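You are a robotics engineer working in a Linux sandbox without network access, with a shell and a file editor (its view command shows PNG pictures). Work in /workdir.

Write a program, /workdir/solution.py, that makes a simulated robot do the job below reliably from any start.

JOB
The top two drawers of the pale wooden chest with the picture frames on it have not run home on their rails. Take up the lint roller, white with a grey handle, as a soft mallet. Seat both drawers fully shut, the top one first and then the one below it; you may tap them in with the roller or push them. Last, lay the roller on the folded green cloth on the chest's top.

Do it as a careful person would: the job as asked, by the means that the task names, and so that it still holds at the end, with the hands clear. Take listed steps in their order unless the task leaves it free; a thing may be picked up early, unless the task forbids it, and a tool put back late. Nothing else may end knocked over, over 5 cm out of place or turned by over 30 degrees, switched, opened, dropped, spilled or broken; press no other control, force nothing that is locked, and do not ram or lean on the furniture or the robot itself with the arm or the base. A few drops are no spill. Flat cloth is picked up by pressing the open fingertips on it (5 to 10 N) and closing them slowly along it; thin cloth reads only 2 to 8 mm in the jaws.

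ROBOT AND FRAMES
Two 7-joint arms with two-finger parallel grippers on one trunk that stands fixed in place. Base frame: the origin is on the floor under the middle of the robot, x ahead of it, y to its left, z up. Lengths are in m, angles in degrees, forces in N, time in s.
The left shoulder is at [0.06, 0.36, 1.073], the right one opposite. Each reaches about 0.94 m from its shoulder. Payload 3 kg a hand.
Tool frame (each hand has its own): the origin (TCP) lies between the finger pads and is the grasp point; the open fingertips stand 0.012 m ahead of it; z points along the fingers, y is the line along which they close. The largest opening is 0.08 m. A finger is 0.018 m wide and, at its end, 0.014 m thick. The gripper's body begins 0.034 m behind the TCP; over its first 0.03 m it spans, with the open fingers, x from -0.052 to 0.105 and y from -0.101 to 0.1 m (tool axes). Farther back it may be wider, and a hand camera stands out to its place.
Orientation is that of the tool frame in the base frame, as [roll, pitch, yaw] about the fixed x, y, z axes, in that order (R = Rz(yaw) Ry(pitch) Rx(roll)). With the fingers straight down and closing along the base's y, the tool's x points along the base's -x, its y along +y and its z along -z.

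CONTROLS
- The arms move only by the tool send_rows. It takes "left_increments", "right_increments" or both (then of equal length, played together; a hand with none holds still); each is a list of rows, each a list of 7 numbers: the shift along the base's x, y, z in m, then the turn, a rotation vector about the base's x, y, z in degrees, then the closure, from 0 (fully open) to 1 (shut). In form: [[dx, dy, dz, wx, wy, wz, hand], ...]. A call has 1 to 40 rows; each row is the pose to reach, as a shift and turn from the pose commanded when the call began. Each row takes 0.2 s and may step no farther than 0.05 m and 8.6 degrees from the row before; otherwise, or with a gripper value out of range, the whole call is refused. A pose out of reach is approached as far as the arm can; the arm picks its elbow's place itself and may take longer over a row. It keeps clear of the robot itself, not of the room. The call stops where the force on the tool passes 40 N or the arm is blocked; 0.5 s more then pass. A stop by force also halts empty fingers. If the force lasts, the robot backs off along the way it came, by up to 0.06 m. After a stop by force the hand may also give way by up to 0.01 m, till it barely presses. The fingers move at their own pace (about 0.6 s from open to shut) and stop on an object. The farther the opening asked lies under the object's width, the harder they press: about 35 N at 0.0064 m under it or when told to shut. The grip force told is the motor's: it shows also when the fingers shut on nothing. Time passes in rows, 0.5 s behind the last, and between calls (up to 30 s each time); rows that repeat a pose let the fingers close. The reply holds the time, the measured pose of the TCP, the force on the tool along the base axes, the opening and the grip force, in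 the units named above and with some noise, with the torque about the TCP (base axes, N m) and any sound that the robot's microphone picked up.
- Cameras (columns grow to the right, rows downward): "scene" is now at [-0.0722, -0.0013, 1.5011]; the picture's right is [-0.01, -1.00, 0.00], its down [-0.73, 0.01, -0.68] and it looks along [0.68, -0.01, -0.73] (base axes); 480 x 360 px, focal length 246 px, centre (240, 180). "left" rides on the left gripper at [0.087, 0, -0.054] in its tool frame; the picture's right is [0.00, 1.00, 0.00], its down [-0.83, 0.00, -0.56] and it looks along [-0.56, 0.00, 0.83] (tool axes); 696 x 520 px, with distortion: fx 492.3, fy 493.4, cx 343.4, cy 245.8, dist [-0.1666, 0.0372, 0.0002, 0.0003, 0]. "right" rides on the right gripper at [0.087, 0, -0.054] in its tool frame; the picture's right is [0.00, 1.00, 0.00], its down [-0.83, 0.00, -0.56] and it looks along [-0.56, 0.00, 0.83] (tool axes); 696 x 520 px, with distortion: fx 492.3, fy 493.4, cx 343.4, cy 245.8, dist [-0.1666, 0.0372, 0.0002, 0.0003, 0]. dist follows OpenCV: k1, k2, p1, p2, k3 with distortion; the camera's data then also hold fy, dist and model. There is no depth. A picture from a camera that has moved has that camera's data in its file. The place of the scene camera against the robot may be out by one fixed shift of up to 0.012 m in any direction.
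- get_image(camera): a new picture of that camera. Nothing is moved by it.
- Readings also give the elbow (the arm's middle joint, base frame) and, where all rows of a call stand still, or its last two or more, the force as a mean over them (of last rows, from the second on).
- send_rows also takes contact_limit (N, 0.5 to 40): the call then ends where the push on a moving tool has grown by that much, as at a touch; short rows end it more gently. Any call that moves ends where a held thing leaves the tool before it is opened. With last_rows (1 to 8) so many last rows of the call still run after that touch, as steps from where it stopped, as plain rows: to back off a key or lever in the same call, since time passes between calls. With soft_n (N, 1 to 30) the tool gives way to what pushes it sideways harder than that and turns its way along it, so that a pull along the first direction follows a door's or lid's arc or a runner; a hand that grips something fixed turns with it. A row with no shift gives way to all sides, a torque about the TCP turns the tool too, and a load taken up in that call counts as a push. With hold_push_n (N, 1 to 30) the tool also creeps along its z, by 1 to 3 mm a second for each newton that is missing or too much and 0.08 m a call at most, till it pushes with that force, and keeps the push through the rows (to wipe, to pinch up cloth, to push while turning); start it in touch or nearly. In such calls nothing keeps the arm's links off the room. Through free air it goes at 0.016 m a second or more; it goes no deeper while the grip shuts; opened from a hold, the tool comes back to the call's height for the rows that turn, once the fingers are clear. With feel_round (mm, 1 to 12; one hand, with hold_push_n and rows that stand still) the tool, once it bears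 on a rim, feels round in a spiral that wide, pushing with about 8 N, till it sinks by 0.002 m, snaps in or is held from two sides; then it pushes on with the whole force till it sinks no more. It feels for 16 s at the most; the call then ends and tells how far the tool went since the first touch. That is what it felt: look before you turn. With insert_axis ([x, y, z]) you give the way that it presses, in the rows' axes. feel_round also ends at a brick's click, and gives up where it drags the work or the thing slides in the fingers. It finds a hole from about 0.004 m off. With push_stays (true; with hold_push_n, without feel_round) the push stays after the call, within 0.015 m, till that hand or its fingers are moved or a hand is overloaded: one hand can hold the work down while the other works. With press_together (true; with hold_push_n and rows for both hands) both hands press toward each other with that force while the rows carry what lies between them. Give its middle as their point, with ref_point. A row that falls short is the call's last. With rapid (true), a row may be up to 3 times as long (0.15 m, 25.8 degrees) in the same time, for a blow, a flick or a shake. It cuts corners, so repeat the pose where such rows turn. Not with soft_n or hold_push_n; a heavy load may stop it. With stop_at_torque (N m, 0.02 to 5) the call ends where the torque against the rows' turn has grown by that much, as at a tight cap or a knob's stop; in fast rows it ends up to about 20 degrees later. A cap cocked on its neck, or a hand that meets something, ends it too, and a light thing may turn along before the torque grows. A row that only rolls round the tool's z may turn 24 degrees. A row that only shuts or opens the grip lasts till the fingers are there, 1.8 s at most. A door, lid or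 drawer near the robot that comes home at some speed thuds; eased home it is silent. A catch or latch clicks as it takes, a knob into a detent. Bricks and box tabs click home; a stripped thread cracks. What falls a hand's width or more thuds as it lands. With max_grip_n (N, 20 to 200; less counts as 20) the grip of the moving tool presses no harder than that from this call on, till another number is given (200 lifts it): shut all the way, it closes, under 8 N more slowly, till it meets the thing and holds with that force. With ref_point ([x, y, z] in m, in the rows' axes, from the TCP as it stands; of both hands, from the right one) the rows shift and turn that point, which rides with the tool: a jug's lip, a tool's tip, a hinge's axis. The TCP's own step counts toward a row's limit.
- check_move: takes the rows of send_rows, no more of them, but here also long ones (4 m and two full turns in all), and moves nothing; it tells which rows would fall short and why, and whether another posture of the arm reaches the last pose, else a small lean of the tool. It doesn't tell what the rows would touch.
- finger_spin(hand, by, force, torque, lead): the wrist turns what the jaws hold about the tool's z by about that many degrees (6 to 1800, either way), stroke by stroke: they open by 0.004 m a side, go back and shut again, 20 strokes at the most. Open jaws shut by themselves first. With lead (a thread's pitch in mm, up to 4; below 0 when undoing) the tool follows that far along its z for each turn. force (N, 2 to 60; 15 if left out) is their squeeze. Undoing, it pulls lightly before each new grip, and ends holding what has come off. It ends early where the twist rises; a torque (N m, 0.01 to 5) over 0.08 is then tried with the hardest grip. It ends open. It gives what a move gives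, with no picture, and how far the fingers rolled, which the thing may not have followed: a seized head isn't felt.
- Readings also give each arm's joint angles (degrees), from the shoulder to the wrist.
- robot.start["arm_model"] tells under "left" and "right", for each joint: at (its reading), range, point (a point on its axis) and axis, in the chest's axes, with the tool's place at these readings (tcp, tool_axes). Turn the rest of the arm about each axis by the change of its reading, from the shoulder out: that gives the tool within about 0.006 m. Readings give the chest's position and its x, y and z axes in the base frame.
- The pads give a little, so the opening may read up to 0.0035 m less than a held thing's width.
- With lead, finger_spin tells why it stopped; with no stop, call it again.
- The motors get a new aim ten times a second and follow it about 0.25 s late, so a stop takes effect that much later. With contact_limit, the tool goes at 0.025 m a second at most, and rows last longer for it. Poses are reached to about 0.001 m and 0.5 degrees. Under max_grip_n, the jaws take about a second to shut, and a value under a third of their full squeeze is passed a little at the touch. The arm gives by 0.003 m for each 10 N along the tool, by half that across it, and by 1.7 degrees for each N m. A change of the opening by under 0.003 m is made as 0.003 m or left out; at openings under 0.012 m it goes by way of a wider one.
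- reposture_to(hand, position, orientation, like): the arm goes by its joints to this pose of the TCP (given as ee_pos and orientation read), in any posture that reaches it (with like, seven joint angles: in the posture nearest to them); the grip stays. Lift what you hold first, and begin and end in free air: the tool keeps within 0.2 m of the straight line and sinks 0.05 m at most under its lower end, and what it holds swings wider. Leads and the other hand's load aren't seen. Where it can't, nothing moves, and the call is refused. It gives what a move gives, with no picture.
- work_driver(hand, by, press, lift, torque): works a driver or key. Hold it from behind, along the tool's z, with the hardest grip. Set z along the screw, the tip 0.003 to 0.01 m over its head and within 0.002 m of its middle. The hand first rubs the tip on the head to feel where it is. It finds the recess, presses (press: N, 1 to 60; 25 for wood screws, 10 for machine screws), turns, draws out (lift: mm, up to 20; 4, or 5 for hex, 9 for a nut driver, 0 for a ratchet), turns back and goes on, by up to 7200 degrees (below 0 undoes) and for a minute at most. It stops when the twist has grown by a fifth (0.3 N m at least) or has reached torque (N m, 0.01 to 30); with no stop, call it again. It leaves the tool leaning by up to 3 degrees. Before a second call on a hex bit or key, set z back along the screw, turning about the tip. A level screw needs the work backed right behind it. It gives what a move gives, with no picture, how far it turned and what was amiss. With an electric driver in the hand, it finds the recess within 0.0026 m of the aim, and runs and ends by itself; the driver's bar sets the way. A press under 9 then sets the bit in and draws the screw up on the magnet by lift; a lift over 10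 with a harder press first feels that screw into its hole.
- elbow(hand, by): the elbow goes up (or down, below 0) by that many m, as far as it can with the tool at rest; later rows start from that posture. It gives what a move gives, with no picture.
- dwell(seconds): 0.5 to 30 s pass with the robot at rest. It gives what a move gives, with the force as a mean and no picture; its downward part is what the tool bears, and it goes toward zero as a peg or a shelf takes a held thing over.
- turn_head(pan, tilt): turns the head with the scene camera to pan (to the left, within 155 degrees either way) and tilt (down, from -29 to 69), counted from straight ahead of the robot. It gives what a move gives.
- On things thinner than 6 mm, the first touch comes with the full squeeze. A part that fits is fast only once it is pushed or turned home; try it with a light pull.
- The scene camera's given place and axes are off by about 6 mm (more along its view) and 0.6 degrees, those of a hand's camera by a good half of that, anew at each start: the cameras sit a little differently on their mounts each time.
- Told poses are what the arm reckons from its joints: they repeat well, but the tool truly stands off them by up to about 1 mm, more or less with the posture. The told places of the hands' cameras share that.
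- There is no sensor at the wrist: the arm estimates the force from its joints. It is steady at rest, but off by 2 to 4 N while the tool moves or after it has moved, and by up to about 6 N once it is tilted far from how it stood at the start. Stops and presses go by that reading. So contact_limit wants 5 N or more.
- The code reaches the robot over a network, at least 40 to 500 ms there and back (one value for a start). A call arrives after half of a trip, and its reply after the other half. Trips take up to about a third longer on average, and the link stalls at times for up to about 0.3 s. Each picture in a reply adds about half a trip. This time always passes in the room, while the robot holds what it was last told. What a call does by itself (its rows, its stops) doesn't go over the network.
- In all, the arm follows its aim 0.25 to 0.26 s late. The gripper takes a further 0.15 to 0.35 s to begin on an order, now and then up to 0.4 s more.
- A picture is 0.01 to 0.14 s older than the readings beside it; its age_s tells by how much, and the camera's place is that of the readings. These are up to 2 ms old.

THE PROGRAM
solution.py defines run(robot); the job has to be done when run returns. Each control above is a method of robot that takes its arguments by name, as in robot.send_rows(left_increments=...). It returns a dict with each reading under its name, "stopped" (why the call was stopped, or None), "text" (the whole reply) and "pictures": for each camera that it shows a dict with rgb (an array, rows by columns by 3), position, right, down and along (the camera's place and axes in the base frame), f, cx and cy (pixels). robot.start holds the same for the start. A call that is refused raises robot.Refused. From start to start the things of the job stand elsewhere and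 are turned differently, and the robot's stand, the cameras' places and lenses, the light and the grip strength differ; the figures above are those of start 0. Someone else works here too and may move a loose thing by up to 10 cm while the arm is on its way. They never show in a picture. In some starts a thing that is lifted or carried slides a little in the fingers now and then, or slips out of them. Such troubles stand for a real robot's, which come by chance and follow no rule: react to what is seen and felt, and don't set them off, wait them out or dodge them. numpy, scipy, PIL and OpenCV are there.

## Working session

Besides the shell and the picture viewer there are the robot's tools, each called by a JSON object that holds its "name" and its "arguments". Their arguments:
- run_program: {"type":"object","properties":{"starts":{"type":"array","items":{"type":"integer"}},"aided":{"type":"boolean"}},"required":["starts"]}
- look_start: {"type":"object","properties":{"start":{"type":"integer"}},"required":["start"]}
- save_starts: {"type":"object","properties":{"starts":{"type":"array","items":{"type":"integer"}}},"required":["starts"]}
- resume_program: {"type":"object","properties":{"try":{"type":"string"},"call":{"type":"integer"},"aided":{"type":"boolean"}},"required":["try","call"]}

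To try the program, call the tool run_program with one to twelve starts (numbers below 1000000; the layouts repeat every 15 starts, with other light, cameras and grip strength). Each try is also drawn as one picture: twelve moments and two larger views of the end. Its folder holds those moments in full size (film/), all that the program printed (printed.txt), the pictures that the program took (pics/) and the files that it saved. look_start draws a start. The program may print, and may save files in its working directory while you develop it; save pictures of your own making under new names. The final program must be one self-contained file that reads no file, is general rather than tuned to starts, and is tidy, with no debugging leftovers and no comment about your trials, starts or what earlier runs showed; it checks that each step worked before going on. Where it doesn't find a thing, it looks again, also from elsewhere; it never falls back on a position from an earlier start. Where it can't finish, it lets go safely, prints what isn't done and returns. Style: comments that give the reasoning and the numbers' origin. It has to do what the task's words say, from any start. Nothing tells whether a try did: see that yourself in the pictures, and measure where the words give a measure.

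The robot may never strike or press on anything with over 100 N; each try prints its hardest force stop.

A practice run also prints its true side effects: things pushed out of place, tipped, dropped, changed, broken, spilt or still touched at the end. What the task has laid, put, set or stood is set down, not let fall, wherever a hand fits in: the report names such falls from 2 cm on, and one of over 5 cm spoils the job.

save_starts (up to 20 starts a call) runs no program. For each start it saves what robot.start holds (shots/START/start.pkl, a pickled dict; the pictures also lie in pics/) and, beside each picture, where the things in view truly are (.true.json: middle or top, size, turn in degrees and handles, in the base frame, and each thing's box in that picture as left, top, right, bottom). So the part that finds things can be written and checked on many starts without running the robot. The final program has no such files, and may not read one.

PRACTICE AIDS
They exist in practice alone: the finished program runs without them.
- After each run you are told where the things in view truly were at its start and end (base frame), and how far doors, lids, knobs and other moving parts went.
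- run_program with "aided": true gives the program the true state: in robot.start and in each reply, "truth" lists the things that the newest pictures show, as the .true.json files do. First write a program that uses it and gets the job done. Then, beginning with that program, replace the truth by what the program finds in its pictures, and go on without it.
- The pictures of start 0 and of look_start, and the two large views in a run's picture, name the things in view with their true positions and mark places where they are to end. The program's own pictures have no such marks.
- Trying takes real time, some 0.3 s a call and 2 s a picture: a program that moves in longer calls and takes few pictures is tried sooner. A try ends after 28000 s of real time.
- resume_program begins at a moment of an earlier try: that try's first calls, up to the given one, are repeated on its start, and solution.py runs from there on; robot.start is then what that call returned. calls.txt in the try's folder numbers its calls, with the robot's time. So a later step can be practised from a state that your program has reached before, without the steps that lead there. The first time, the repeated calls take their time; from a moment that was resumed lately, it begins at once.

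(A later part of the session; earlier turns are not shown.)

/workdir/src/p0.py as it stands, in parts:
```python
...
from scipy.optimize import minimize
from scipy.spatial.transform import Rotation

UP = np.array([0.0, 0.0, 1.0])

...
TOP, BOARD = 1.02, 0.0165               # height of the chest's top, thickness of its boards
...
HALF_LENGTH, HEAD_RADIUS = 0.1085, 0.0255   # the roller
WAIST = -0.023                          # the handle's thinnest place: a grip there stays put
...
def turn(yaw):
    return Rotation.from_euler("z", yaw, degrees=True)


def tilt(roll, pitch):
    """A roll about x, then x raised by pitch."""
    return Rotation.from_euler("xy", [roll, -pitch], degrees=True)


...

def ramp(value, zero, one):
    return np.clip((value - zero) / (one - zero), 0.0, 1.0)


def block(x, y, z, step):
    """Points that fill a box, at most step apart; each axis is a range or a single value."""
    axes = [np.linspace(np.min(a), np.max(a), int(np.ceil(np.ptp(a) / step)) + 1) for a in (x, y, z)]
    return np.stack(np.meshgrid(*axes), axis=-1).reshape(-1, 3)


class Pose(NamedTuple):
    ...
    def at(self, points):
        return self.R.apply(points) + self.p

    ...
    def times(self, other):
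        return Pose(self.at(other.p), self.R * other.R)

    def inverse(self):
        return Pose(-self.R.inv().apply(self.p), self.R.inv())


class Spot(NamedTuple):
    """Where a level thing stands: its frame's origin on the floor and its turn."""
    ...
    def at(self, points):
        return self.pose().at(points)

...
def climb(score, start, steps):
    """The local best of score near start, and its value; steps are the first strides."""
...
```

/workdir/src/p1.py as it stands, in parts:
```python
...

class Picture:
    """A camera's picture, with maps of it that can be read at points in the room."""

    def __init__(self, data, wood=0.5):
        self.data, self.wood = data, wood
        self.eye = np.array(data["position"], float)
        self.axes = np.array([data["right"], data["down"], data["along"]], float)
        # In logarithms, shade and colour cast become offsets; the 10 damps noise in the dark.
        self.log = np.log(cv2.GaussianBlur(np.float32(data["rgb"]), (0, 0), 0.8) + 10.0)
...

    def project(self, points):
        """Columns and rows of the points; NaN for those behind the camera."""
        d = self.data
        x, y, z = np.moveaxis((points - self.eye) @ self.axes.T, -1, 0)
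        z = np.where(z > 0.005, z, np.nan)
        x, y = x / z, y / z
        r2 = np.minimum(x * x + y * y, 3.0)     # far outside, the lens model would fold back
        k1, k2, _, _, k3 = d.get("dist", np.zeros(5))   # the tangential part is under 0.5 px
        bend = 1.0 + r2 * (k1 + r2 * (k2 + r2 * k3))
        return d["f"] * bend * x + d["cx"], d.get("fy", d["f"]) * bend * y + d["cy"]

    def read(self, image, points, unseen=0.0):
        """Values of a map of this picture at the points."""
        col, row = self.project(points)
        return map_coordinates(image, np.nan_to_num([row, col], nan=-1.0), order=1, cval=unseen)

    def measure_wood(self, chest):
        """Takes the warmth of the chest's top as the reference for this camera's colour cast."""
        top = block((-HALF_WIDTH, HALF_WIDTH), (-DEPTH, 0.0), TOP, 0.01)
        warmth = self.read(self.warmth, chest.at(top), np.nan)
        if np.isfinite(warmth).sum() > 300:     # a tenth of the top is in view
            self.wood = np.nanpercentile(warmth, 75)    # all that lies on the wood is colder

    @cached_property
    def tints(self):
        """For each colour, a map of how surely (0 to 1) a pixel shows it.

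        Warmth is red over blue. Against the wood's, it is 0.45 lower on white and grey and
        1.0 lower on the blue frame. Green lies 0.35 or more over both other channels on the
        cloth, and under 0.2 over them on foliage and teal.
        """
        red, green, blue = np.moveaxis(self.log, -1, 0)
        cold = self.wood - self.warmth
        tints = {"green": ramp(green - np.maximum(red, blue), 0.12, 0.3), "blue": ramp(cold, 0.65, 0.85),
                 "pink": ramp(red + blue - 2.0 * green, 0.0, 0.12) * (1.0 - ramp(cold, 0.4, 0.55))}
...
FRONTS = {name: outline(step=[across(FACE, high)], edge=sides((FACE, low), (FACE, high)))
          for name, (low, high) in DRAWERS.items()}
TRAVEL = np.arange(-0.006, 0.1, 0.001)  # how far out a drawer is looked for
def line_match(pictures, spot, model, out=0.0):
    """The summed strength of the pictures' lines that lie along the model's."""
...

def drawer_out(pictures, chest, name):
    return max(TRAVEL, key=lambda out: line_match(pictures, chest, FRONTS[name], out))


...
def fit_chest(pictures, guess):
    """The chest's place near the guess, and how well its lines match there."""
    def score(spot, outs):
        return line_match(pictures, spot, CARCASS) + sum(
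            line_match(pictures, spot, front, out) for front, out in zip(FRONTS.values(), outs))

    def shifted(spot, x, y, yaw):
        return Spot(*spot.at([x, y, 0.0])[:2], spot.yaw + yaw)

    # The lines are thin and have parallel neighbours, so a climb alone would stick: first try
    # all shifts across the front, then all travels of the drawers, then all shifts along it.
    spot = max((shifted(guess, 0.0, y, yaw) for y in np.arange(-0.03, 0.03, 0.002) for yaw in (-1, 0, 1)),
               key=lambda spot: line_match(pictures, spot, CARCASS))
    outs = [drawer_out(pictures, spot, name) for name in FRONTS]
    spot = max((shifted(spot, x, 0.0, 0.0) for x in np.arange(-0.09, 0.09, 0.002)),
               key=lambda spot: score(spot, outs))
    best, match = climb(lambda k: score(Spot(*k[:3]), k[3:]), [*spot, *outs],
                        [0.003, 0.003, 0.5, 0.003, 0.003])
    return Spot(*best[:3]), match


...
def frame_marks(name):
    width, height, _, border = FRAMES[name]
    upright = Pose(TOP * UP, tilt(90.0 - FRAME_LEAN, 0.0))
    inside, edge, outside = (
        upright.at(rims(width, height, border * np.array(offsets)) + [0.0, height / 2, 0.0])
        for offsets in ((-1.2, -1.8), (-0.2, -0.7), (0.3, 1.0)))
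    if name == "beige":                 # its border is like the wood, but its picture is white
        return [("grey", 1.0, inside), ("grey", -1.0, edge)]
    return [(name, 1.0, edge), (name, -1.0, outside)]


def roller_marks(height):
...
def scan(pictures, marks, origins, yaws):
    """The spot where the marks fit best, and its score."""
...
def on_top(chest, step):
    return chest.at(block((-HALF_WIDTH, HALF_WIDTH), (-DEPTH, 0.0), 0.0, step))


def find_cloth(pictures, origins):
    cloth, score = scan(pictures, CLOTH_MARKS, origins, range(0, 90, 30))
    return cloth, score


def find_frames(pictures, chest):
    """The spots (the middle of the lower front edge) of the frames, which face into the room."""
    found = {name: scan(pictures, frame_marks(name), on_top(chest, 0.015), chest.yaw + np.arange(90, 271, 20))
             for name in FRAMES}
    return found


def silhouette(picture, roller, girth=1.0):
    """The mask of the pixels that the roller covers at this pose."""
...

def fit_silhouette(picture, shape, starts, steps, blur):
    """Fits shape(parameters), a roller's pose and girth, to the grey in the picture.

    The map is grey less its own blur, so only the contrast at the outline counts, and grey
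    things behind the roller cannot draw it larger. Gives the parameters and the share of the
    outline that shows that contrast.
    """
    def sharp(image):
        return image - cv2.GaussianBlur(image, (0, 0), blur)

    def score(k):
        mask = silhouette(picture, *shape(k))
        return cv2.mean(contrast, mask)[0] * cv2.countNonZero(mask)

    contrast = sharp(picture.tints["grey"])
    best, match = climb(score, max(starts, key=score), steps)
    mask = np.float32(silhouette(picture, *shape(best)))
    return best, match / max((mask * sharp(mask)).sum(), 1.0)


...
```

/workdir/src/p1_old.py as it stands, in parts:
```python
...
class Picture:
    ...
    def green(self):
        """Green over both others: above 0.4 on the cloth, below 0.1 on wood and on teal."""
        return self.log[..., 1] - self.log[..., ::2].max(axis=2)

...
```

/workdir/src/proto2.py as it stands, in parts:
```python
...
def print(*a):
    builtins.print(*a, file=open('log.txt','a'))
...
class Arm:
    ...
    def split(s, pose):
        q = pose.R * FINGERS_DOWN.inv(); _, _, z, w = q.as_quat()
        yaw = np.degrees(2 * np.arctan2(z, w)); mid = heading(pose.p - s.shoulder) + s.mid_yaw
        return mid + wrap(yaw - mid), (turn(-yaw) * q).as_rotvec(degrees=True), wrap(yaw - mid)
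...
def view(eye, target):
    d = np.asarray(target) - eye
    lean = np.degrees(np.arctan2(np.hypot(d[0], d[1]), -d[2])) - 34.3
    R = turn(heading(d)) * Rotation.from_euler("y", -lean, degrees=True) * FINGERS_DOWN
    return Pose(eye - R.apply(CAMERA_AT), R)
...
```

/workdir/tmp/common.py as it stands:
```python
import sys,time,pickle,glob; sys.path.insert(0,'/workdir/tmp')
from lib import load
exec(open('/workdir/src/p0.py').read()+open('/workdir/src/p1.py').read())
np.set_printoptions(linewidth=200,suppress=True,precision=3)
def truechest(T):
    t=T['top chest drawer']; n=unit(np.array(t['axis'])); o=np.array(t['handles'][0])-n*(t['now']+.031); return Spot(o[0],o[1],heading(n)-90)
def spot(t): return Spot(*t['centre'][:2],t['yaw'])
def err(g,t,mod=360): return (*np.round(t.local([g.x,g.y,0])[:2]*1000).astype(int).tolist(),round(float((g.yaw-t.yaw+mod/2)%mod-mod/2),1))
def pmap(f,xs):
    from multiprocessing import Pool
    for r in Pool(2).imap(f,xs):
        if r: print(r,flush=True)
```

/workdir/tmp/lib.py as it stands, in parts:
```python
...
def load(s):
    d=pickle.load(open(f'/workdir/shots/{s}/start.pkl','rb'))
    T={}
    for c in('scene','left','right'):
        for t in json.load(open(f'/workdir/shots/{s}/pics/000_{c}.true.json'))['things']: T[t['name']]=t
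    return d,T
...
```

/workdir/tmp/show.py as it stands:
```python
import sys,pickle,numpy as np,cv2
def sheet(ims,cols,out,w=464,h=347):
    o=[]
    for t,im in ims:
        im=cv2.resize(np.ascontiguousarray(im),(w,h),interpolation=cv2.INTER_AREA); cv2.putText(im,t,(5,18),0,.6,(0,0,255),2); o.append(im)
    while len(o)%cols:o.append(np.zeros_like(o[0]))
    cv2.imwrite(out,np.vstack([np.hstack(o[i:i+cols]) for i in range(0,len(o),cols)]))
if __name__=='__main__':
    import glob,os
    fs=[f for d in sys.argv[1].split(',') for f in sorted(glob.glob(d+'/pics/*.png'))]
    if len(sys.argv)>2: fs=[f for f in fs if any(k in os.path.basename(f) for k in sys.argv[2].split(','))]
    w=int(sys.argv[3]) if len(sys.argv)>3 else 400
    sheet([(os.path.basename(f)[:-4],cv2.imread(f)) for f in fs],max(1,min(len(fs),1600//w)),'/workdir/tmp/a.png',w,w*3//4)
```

```bash
cd /workdir/tmp && sed -i '/matplotlib/d; /^plt\./d; s/plt.plot(\*v.T,.\..,label=k); //' t_col2.py && python3 t_col2.py
```

```text
head 93 [-0.138  0.271] [-0.171 -0.116  0.243  0.32 ]
handle 99 [-0.147  0.301] [-0.174 -0.112  0.237  0.341]
wood 198 [-0.012  0.029] [-0.137  0.09  -0.165  0.276]
cloth 78 [-0.668 -0.255] [-0.782 -0.474 -0.332 -0.106]
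blue border 42 [-0.348  0.323] [-0.393 -0.224  0.246  0.356]
blue inside 42 [-0.344  0.424] [-0.409 -0.255  0.338  0.473]
beige border 28 [-0.066  0.01 ] [-0.094 -0.04  -0.029  0.096]
beige inside 28 [-0.103  0.202] [-0.131 -0.079  0.165  0.236]
pink border 30 [0.095 0.121] [-0.155  0.15   0.054  0.325]
pink inside 30 [-0.067  0.236] [-0.143  0.03   0.172  0.317]
wood abs [ 0.155 -0.319] [ 0.093  0.283 -0.413 -0.204]
```

```bash
cd /workdir && python3 - <<'E'
s=open('src/p1.py').read()
a=s.index('class Picture:'); b=s.index('    def project(')
s=s[:a]+'''# A colour is told by its chroma: the logarithms of red and of blue over green. Shade leaves
# that alone, and a camera's cast only shifts it, so the tints are given against the wood's.
WOOD = np.array([0.155, -0.32])         # the top's chroma in a camera without a cast
TINTS = {"wood": (0.0, 0.0), "grey": (-0.14, 0.28), "blue": (-0.36, 0.35),
         "pink": (0.11, 0.11), "green": (-0.6, -0.2)}


class Picture:
    """A camera's picture, with maps of it that can be read at points in the room."""

    def __init__(self, data, wood=WOOD):
        self.data, self.wood = data, wood
        self.eye = np.array(data["position"], float)
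        self.axes = np.array([data["right"], data["down"], data["along"]], float)
        log = np.log(cv2.GaussianBlur(np.float32(data["rgb"]), (0, 0), 0.8) + 10.0)   # 10 damps noise
        self.light = log.mean(axis=2)
        self.chroma = log[..., ::2] - log[..., 1:2]

'''+s[b:]
a=s.index('    def measure_wood('); b=s.index('    @cached_property\n    def lines')
s=s[:a]+'''    def measure_wood(self, chest):
        """Takes the chroma of the chest's top as the reference, if enough of it is in view."""
        top = on_top(chest, 0.01) + TOP * UP
        chroma = np.array([self.read(self.chroma[..., i], top, np.nan) for i in (0, 1)]).T
        chroma = chroma[np.isfinite(chroma[:, 0])]
        if len(chroma) > len(top) / 4:
            # What stands or lies on the wood is colder than it, so take the warmer part.
            by_warmth = chroma[np.argsort(chroma[:, 0] - chroma[:, 1])]
            self.wood = np.median(by_warmth[len(chroma) // 2:], axis=0)

    @cached_property
    def tints(self):
        """For each tint, a map of how surely (0 to 1) it is the one nearest to a pixel."""
        centres = np.float32(self.wood + np.array(list(TINTS.values())))
        distances = ((self.chroma - centres[:, None, None]) ** 2).sum(axis=-1)
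        return dict(zip(TINTS, softmax(-distances / 0.015, axis=0)))    # tints scatter by about 0.1

'''+s[b:]
s=s.replace('''    if name == "beige":                 # its border is like the wood, but its picture is white
        return [("grey", 1.0, inside), ("grey", -1.0, edge)]
''','''    if name == "beige":                 # its border is like the wood, but its picture is white
        return [("grey", 1.0, inside), ("grey", -1.0, edge), ("blue", -0.5, inside)]
''')
a=s.index('def fit_silhouette(')
s=s[:a]+'''def fit_silhouette(picture, shape, starts, steps):
    """Fits shape(parameters), a roller's pose and girth, to the grey in the picture.

    The map is grey less its own blur, so only the contrast at the outline counts, and grey
    things behind the roller cannot draw it larger. Gives the parameters and the share of the
    outline that shows that contrast.
    """
    def sharp(image):                   # the blur spans about 4 mm on the roller
        return image - cv2.GaussianBlur(image, (0, 0), 0.004 * picture.data["f"] / distance)

    def score(k):
        mask = silhouette(picture, *shape(k))
        return cv2.mean(contrast, mask)[0] * cv2.countNonZero(mask)

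    distance = np.linalg.norm(shape(starts[0])[0].p - picture.eye)
    contrast = sharp(picture.tints["grey"])
    best = max(starts, key=score)
    for _ in range(2):                  # the second climb mends a simplex that collapsed early
        best, match = climb(score, best, steps)
    mask = np.float32(silhouette(picture, *shape(best)))
    return best, match / max((mask * sharp(mask)).sum(), 1.0)


def fit_roller(picture, guess, height):
    best, share = fit_silhouette(picture, lambda k: (Spot(*k).pose(height),), [guess], [0.004, 0.004, 2.0])
    return Spot(*best), share


def find_roller(picture, chest):
    height = TOP + HEAD_RADIUS
    guess, score = scan([picture], roller_marks(height), on_top(chest, 0.01), range(0, 360, 10))
    return *fit_roller(picture, guess, height), score


FINGERS_DOWN = Rotation.from_euler("y", 180, degrees=True)


class Hold(NamedTuple):
    """How the roller's waist sits in the fingers."""
    flip: float                         # 0 with the handle under the camera, 180 with the head
    droop: float                        # how far the head hangs below the hand's level
    swing: float = 0.0                  # its turn about the fingers
    side: float = 0.0                   # its shift toward one finger
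    girth: float = 1.0                  # how thick it looks: the handle is oval and may be rolled

    @property
    def pose(self):
        """The roller in the tool's frame."""
        R = FINGERS_DOWN * turn(self.flip + self.swing) * tilt(0.0, -self.droop)
        return Pose(R.apply([-WAIST, 0.0, 0.0]) + [0.0, self.side, 0.0], R)


def fit_hold(picture, tool, hold, name, values):
    """The hold that the hand's own picture shows, trying these values for the named field."""
    def changed(k):
        return hold._replace(swing=k[0], side=k[1], **{name: k[2]})

    starts = list(product([hold.swing], hold.side + np.arange(-0.006, 0.007, 0.003), values))
    best, share = fit_silhouette(picture, lambda k: (tool.times(changed(k).pose), changed(k).girth),
                                 starts, [2.0, 0.002, values[1] - values[0]])
    return changed(best), share


'''
s=s.replace('''def drawer_out(pictures, chest, name):
    return max(TRAVEL, key=lambda out: line_match(pictures, chest, FRONTS[name], out))
''','''def best_shift(pictures, chest, model, shifts):
    return max(shifts, key=lambda out: line_match(pictures, chest, model, out))
''').replace("outs = [drawer_out(pictures, spot, name) for name in FRONTS]","outs = [best_shift(pictures, spot, front, TRAVEL) for front in FRONTS.values()]")
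open('src/p1.py','w').write(s)
s=open('src/p0.py').read().replace('from scipy.spatial.transform import Rotation\n','from scipy.spatial.transform import Rotation\nfrom scipy.special import softmax\n')
a=s.index('def ramp('); b=s.index('def block(')
s=s[:a]+s[b:]
open('src/p0.py','w').write(s)
E
cd tmp && cat > t2.py <<'E'
from common import *
def one(d):
    P=pickle.load(open(f'{d}/pics.pkl','rb')); T=P[2][3]; tc=truechest(P[0][3]); TT=P[-1][3]
    W,S,C=[Picture(p[2]) for p in P[:3]]
    g=Spot(*tc.at([.05,.018,0])[:2],tc.yaw+.6); t0=time.time()
    c,m=fit_chest([W,S],g)
    for p in (W,S,C): p.measure_wood(c)
    o=f'{d[-7:]} chest {err(c,tc)} {m:.0f}'
    cl,sc=find_cloth([S],on_top(c,.02)); o+=f' cloth {err(cl,spot(T["folded cleaning cloth"]),90)} {sc:.2f}'
    t1=time.time(); F=find_frames([W,S,C],c); t2=time.time()
    for n,k in (('blue','b'),('beige','B'),('pink','P')):
        t=TT.get('photo frame'+k)
        if t: tr=spot(t); tr=Spot(*tr.at([0,-t['size'][1]/2,0])[:2],tr.yaw); o+=f' {n} {err(F[n][0],tr)} {F[n][1]:.1f}'
        else: o+=f' {n} ? {F[n][1]:.1f}'
    o+='\n      roller '
    for p in P:
        if p[1]=='right' and p[0] in('survey','near','down'):
            pic=Picture(p[2],S.wood)
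            if p[0]=='survey': r0,sh,sc=find_roller(pic,c); r=r0
            else: r,sh=fit_roller(pic,r0,TOP+HEAD_RADIUS)
            o+=f'{p[0]} {err(r,spot(p[3]["lint roller"]))} {sh:.2f} | '
    return o+f'{time.time()-t2:.1f}'
if __name__=='__main__': pmap(one,sorted(glob.glob('../runs/00[45]*')))
E
OMP_NUM_THREADS=1 python3 t2.py; cat > t3.py <<'E'
from common import *
def one(d):
    P=pickle.load(open(f'{d}/pics.pkl','rb')); tc=truechest(P[0][3]); S=Picture(P[1][2]); S.measure_wood(tc); o=d[-7:]; t0=time.time(); n=0
    for tag,cam,pd,T,st in P:
        if cam!='right' or tag in('survey','near','down','end') or st['right_finger_gap']<.012: continue
        tool=Pose(np.array(st['right_ee_pos']),Rotation.from_euler('xyz',st['right_orientation'],degrees=True)); t=T['lint roller']
        c=tool.inverse().at(t['centre']); pic=Picture(pd,S.wood); n+=1
        h=turn(t['yaw']).apply([1,0,0]); dirs=[tool.R.inv().apply(h*np.cos(np.radians(t['tilt']))+sg*UP*np.sin(np.radians(t['tilt']))) for sg in (1,-1)]
        v=max(dirs,key=lambda v:v@c); true=np.degrees(np.arcsin(v[2]))
        if tag=='shut':
            hold,sh=fit_hold(pic,tool,Hold(0 if c[0]<0 else 180,true),'girth',np.arange(.7,1.2,.05)); o+=f'\n  flip {hold.flip} girth {hold.girth:.2f} side {hold.side*1000:.1f} sw {hold.swing:.1f} {sh:.2f}:'
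        else:
            hold,sh=fit_hold(pic,tool,hold,'droop',hold.droop+np.arange(-15,31,3)); o+=f' {tag[:2]} {hold.droop:.0f}/{true:.0f} ({sh*10:.0f})'
    return o+f' {(time.time()-t0)/n:.1f}s'
if __name__=='__main__': pmap(one,sorted(glob.glob('../runs/00[45]*')))
E
OMP_NUM_THREADS=1 python3 t3.py
```

```text
start13 chest (-1, 9, -0.0) 157 cloth (-1, 11, -3.9) 0.97 blue (1, -12, 1.3) 2.2 beige (-3, 6, -2.4) 1.0 pink (-2, 0, -1.8) 1.2
      roller survey (6, 2, -0.2) 0.68 | near (1, 2, 0.3) 0.70 | down (27, 90, -9.3) 0.00 | survey (4, 0, -0.5) 0.69 | near (2, 0, -0.2) 0.71 | down (6, 3, 2.5) 0.45 | 1.2
_start7 chest (-1, 4, -0.0) 208 cloth (-5, 6, 2.7) 0.96 blue (-6, 1, -0.0) 2.0 beige (6, 9, 17.7) 1.3 pink (-7, 13, 17.6) 0.6
      roller survey (-3, -5, 0.7) 0.71 | near (0, -3, 0.5) 0.79 | down (4, -4, -0.2) 0.56 | survey (0, -4, 0.6) 0.73 | near (-2, -4, 0.5) 0.83 | down (4, -4, -0.2) 0.53 | 1.3
start16 chest (-13, -8, 0.0) 150 cloth (-2, -3, 1.6) 0.98 blue (-2, 6, -0.4) 2.5 beige (-4, 9, -5.3) 1.6 pink (2, 5, -1.1) 1.0
      roller survey (1, 0, -1.0) 0.42 | near (2, -2, -1.0) 0.40 | down (3, -2, -0.1) 0.21 | 0.6
start17 chest (4, 6, -0.1) 169 cloth (-1, 11, 0.9) 0.98 blue (-4, -2, -1.1) 2.5 beige (-2, -5, 2.8) 1.6 pink ? 1.5
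      roller survey (4, 0, -0.5) 0.72 | near (2, 2, -0.1) 0.63 | down (-1, 3, -0.1) 0.57 | survey (5, 1, 0.0) 0.75 | near (2, 2, 0.2) 0.64 | down (-1, 3, 0.2) 0.60 | 1.3
start18 chest (-6, 2, -0.3) 178 cloth (-3, -1, 2.3) 0.96 blue (3, 3, -0.8) 2.0 beige (12, 10, 5.3) 1.5 pink (8, 16, -5.9) 1.0
      roller survey (-2, 0, -0.0) 0.72 | near (-2, 0, -0.0) 0.81 | down (-3, 0, -0.3) 0.64 | 0.6
start19 chest (7, -13, 0.0) 157 cloth (1, -7, 1.7) 0.96 blue (-1, 0, -0.8) 2.2 beige (-7, 11, -5.5) 1.5 pink (2, 11, -4.9) 1.1
      roller survey (-3, 2, -0.6) 0.71 | near (-2, 2, -0.3) 0.78 | down (-1, 1, -0.8) 0.48 | 0.6
start20 chest (-7, 3, 0.1) 179 cloth (-1, 11, 0.4) 0.97 blue (2, 1, 0.1) 2.0 beige (7, 5, 6.2) 1.4 pink (-5, -2, -2.2) 1.1
      roller survey (4, -2, 0.4) 0.60 | near (9, 71, -6.8) 0.01 | survey (2, -5, 1.1) 0.54 | near (2, -5, 1.9) 0.48 | down (2, -4, 0.8) 0.40 | 1.0
start21 chest (1, -2, -0.4) 161 cloth (-3, -6, -0.1) 0.96 blue (-3, 2, -0.6) 2.2 beige (-7, 8, -3.3) 0.9 pink (2, -1, 1.3) 1.3
      roller survey (-5, 1, 0.1) 0.76 | near (-1, -2, 0.3) 0.77 | down (-2, -105, 8.0) 0.04 | survey (-6, -1, 0.2) 0.78 | near (-1, -2, 0.8) 0.66 | down (-11, -5, -0.0) 0.52 | 1.2
start23 chest (-5, 1, 0.2) 189 cloth (-2, 2, -3.1) 0.98 blue (-3, 6, -2.1) 2.5 beige (-4, 16, -6.6) 1.3 pink ? 1.3
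      roller survey (-2, 1, 0.8) 0.60 | near (-3, 0, 0.9) 0.67 | down (-2, 1, 0.3) 0.55 | 0.6
start24 chest (-1, 0, 0.0) 217 cloth (-7, 1, 1.5) 0.98 blue (5, 0, 1.1) 2.4 beige (-8, 6, -5.2) 1.6 pink (-6, -4, -2.6) 1.3
      roller survey (4, 0, 0.3) 0.72 | near (3, 3, 0.1) 0.76 | down (-1, 2, -0.4) 0.56 | 0.6
start25 chest (5, 1, -0.1) 184 cloth (-4, -1, 0.4) 0.96 blue (-2, 4, -1.7) 2.5 beige (3, 5, 1.9) 1.6 pink (-1, 8, -2.6) 1.3
      roller survey (-2, 0, 0.0) 0.67 | near (-3, 0, -0.2) 0.75 | down (-4, 1, 0.0) 0.53 | 0.6
start26 chest (1, 3, 0.1) 198 cloth (0, -1, -0.1) 0.97 blue (-1, 2, -0.6) 2.4 beige (3, 3, 15.6) 1.0 pink (-3, 1, -3.9) 1.3
      roller survey (1, 2, 0.6) 0.69 | near (0, -2, -0.4) 0.59 | down (2, -3, 0.4) 0.32 | 0.6
start27 chest (-7, 1, 0.0) 189 cloth (0, 4, 0.4) 0.98 blue (-1, 4, -0.6) 2.0 beige (-4, 12, -5.6) 1.1 pink ? 1.1
      roller survey (2, 0, 0.1) 0.71 | near (3, 0, 0.6) 0.65 | down (-5, -2, -0.5) 0.61 | survey (1, 0, 0.6) 0.67 | near (1, -3, 1.9) 0.48 | down (4, 0, 0.1) 0.31 | 1.2
start29 chest (5, -4, 0.0) 160 cloth (0, 0, 1.2) 0.98 blue (-3, 5, -0.5) 2.5 beige (-6, 14, 5.1) 1.1 pink ? 1.4
      roller survey (-1, 0, -0.1) 0.73 | near (2, -2, -0.1) 0.60 | down (-1, -2, 0.1) 0.70 | 0.6
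start13
  flip 0 girth 1.48 side 3.5 sw 5.8 0.37: li -24/37 (4) ou -9/37 (3) tu -19/37 (3) pr -19/37 (3) mi -21/38 (3) ho -22/39 (3) pr -24/39 (3) mi -23/39 (3) ho -25/43 (3) up -22/43 (3) tu -20/57 (3) ov -11/62 (3) se -12/62 (3) op -30/54 (2) en 2/55 (0) 0.2s
_start7
  flip 180 girth 0.94 side 4.3 sw 1.1 0.70:
  flip 180 girth 0.96 side 4.1 sw 1.3 0.70: li 8/8 (6) ou 8/9 (6) tu 10/9 (4) pr 10/10 (4) mi 10/10 (4) ho 10/10 (5) pr 11/10 (5) mi 12/10 (5) ho 11/10 (5) up 16/11 (4) tu 12/4 (5) ov 12/4 (6) se 11/4 (6) op 13/-4 (7) en 51/19 (2) 0.2s
start16
  flip 0 girth 0.42 side -10.7 sw -0.8 0.28: li 4/0 (3) ou 2/0 (3) tu 2/-1 (3) pr 3/2 (3) ho 0/6 (2) pr -7/9 (2) ho -7/8 (2) up -9/9 (2) tu -6/9 (3) ov -5/9 (3) se -5/8 (3) 0.2s
start17
  flip 0 girth 0.99 side 2.3 sw -0.9 0.56:
  flip 0 girth 0.97 side 3.2 sw 0.3 0.57: li 13/16 (4) ou 9/16 (3) tu 11/22 (2) pr 13/21 (2) ho 3/21 (3) pr 4/22 (3) ho -6/21 (3) up 3/22 (3) tu 6/27 (2) ov -11/26 (3) se 9/26 (3) 0.2s
start18
  flip 0 girth 0.99 side -0.9 sw 1.2 0.45: li -0/-1 (5) ou 0/-1 (4) tu 1/-1 (5) pr 0/-1 (5) ho 0/6 (5) pr 1/8 (5) ho 1/8 (5) up 1/8 (5) tu 1/8 (4) ov 2/9 (4) se 1/-7 (4) 0.2s
start19
  flip 0 girth 1.05 side 1.2 sw 0.8 0.43: li 1/-1 (4) ou 1/2 (4) tu 11/11 (3) pr 11/11 (3) ho 9/12 (3) pr 9/12 (3) ho 9/12 (3) up 9/12 (3) tu 15/20 (2) ov 10/23 (3) se 15/21 (2) 0.2s
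start20
  flip 0 girth 1.10 side -0.8 sw 3.3 0.15: li -9/-89 (4) ou -10/-90 (3) tu -9/90 (3) pr -9/-90 (3) ho -9/-89 (3) pr -9/-89 (3) ho -8/-89 (3) up -7/-89 (3) tu -12/89 (4) ov -11/-88 (5) se -12/-88 (5) 0.2s
start21
  flip 180 girth 0.93 side 0.9 sw -0.1 0.65: li -4/-4 (7) ou -3/-4 (7) tu 2/6 (4) pr 4/7 (5) ho 7/8 (5) pr 7/7 (6) ho 7/7 (5) up 6/7 (4) tu 7/6 (6) ov 7/5 (6) se -6/-7 (6) 0.2s
start23
  flip 180 girth 1.02 side 0.1 sw 0.8 0.54: li 0/-1 (7) ou 1/-1 (5) tu 10/1 (3) pr 9/2 (3) ho 1/5 (5) pr 1/5 (5) ho 1/5 (6) up 2/5 (3) tu 1/5 (4) ov 1/5 (6) se 1/6 (7) 0.2s
start24
  flip 0 girth 1.00 side 2.3 sw 0.1 0.42: li 10/13 (4) ou 11/13 (4) tu 12/14 (5) pr 12/14 (5) ho 15/18 (3) pr 10/18 (4) ho 11/18 (4) up 12/20 (3) tu 16/23 (3) ov 16/23 (3) se 15/21 (3) 0.2s
start25
  flip 0 girth 1.00 side 1.8 sw -0.1 0.38: li 0/-1 (5) ou 4/-1 (4) tu 1/2 (4) pr 4/5 (4) ho 2/6 (3) pr 1/6 (4) ho -0/4 (4) up 1/-5 (4) tu 1/5 (4) ov 0/5 (4) se -1/-5 (4) 0.2s
start26
  flip 0 girth 1.09 side -2.6 sw -0.6 0.38: li 11/13 (3) ou 12/13 (3) tu 12/13 (3) pr 13/14 (3) ho 14/17 (2) pr 14/16 (2) ho 15/16 (2) up 14/17 (2) tu 15/16 (2) ov 15/16 (3) se -1/10 (4) 0.2s
start27
  flip 0 girth 1.02 side -1.7 sw 0.1 0.55:
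  flip 0 girth 1.36 side -3.6 sw -3.2 0.30: li -41/-90 (4) ou -17/89 (3) tu -18/90 (3) pr -18/90 (3) ho -18/89 (3) pr -17/88 (3) ho -18/88 (3) up -14/89 (3) tu -14/76 (3) ov -14/76 (4) se -15/76 (4) 0.2s
start29
  flip 0 girth 1.02 side -1.4 sw 0.8 0.57: li -0/0 (6) ou -0/0 (4) tu 1/-1 (5) pr 1/1 (5) ho -0/-0 (5) pr -0/-0 (5) ho -1/-0 (5) up 1/-0 (5) tu 0/-6 (5) ov -1/-5 (5) se 0/-6 (5) 0.2s
```

```bash
cd /workdir/tmp && cat > ov4.py <<'E'
from common import *
from show import sheet
ims=[]
for spec in sys.argv[1:]:
    d,tag=spec.split(':'); d=glob.glob(f'../runs/00[45]_start{d}')[0]
    P=pickle.load(open(f'{d}/pics.pkl','rb')); tc=truechest(P[0][3]); S=Picture(P[1][2]); S.measure_wood(tc)
    q=[p for p in P if p[0]==tag and p[1]=='right'][-1]
    pic=Picture(q[2],S.wood); t=pic.tints; print(spec,S.wood,[np.round(pic.chroma[r,343]-S.wood,2) for r in (50,250,400)])
    ims+=[(spec,pic.data['rgb'][...,::-1]),('',np.uint8(np.dstack([t['blue']+t['grey']*.6,t['green']+t['grey']*.6,t['pink']+t['grey']*.6]).clip(0,1)*255))]
sheet(ims,4,'a.png',400,300)
E
python3 ov4.py 16:survey 16:shut 17:home 20:shut 26:down 26:overcl 27:shut 23:turn 13:shut 19:overcl
```

```text
16:survey [ 0.198 -0.389] [array([-0.19,  0.42], dtype=float32), array([-0.82, -0.3 ], dtype=float32), array([ 0.02, -0.06], dtype=float32)]
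16:shut [ 0.198 -0.389] [array([-0.04,  0.09], dtype=float32), array([-0.19,  0.39], dtype=float32), array([-0.19,  0.39], dtype=float32)]
17:home [ 0.185 -0.373] [array([-0.19,  0.36], dtype=float32), array([-0.19,  0.36], dtype=float32), array([-0.16,  0.32], dtype=float32)]
20:shut [ 0.127 -0.273] [array([-0.17,  0.34], dtype=float32), array([-0.17,  0.34], dtype=float32), array([-0.17,  0.34], dtype=float32)]
26:down [ 0.228 -0.354] [array([0.  , 0.02], dtype=float32), array([-0.17,  0.34], dtype=float32), array([-0.18,  0.35], dtype=float32)]
26:overcl [ 0.228 -0.354] [array([0.02, 0.06], dtype=float32), array([-0.15,  0.33], dtype=float32), array([-0.14,  0.28], dtype=float32)]
27:shut [ 0.114 -0.307] [array([-0.15,  0.28], dtype=float32), array([-0.15,  0.27], dtype=float32), array([-0.15,  0.28], dtype=float32)]
23:turn [ 0.244 -0.388] [array([-0.2 ,  0.33], dtype=float32), array([-0.2 ,  0.34], dtype=float32), array([-0.19,  0.34], dtype=float32)]
13:shut [ 0.154 -0.295] [array([-0.09,  0.24], dtype=float32), array([-0.09,  0.24], dtype=float32), array([-0.1 ,  0.27], dtype=float32)]
19:overcl [ 0.151 -0.327] [array([-0.11,  0.32], dtype=float32), array([-0.13,  0.23], dtype=float32), array([-0.12,  0.26], dtype=float32)]
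```

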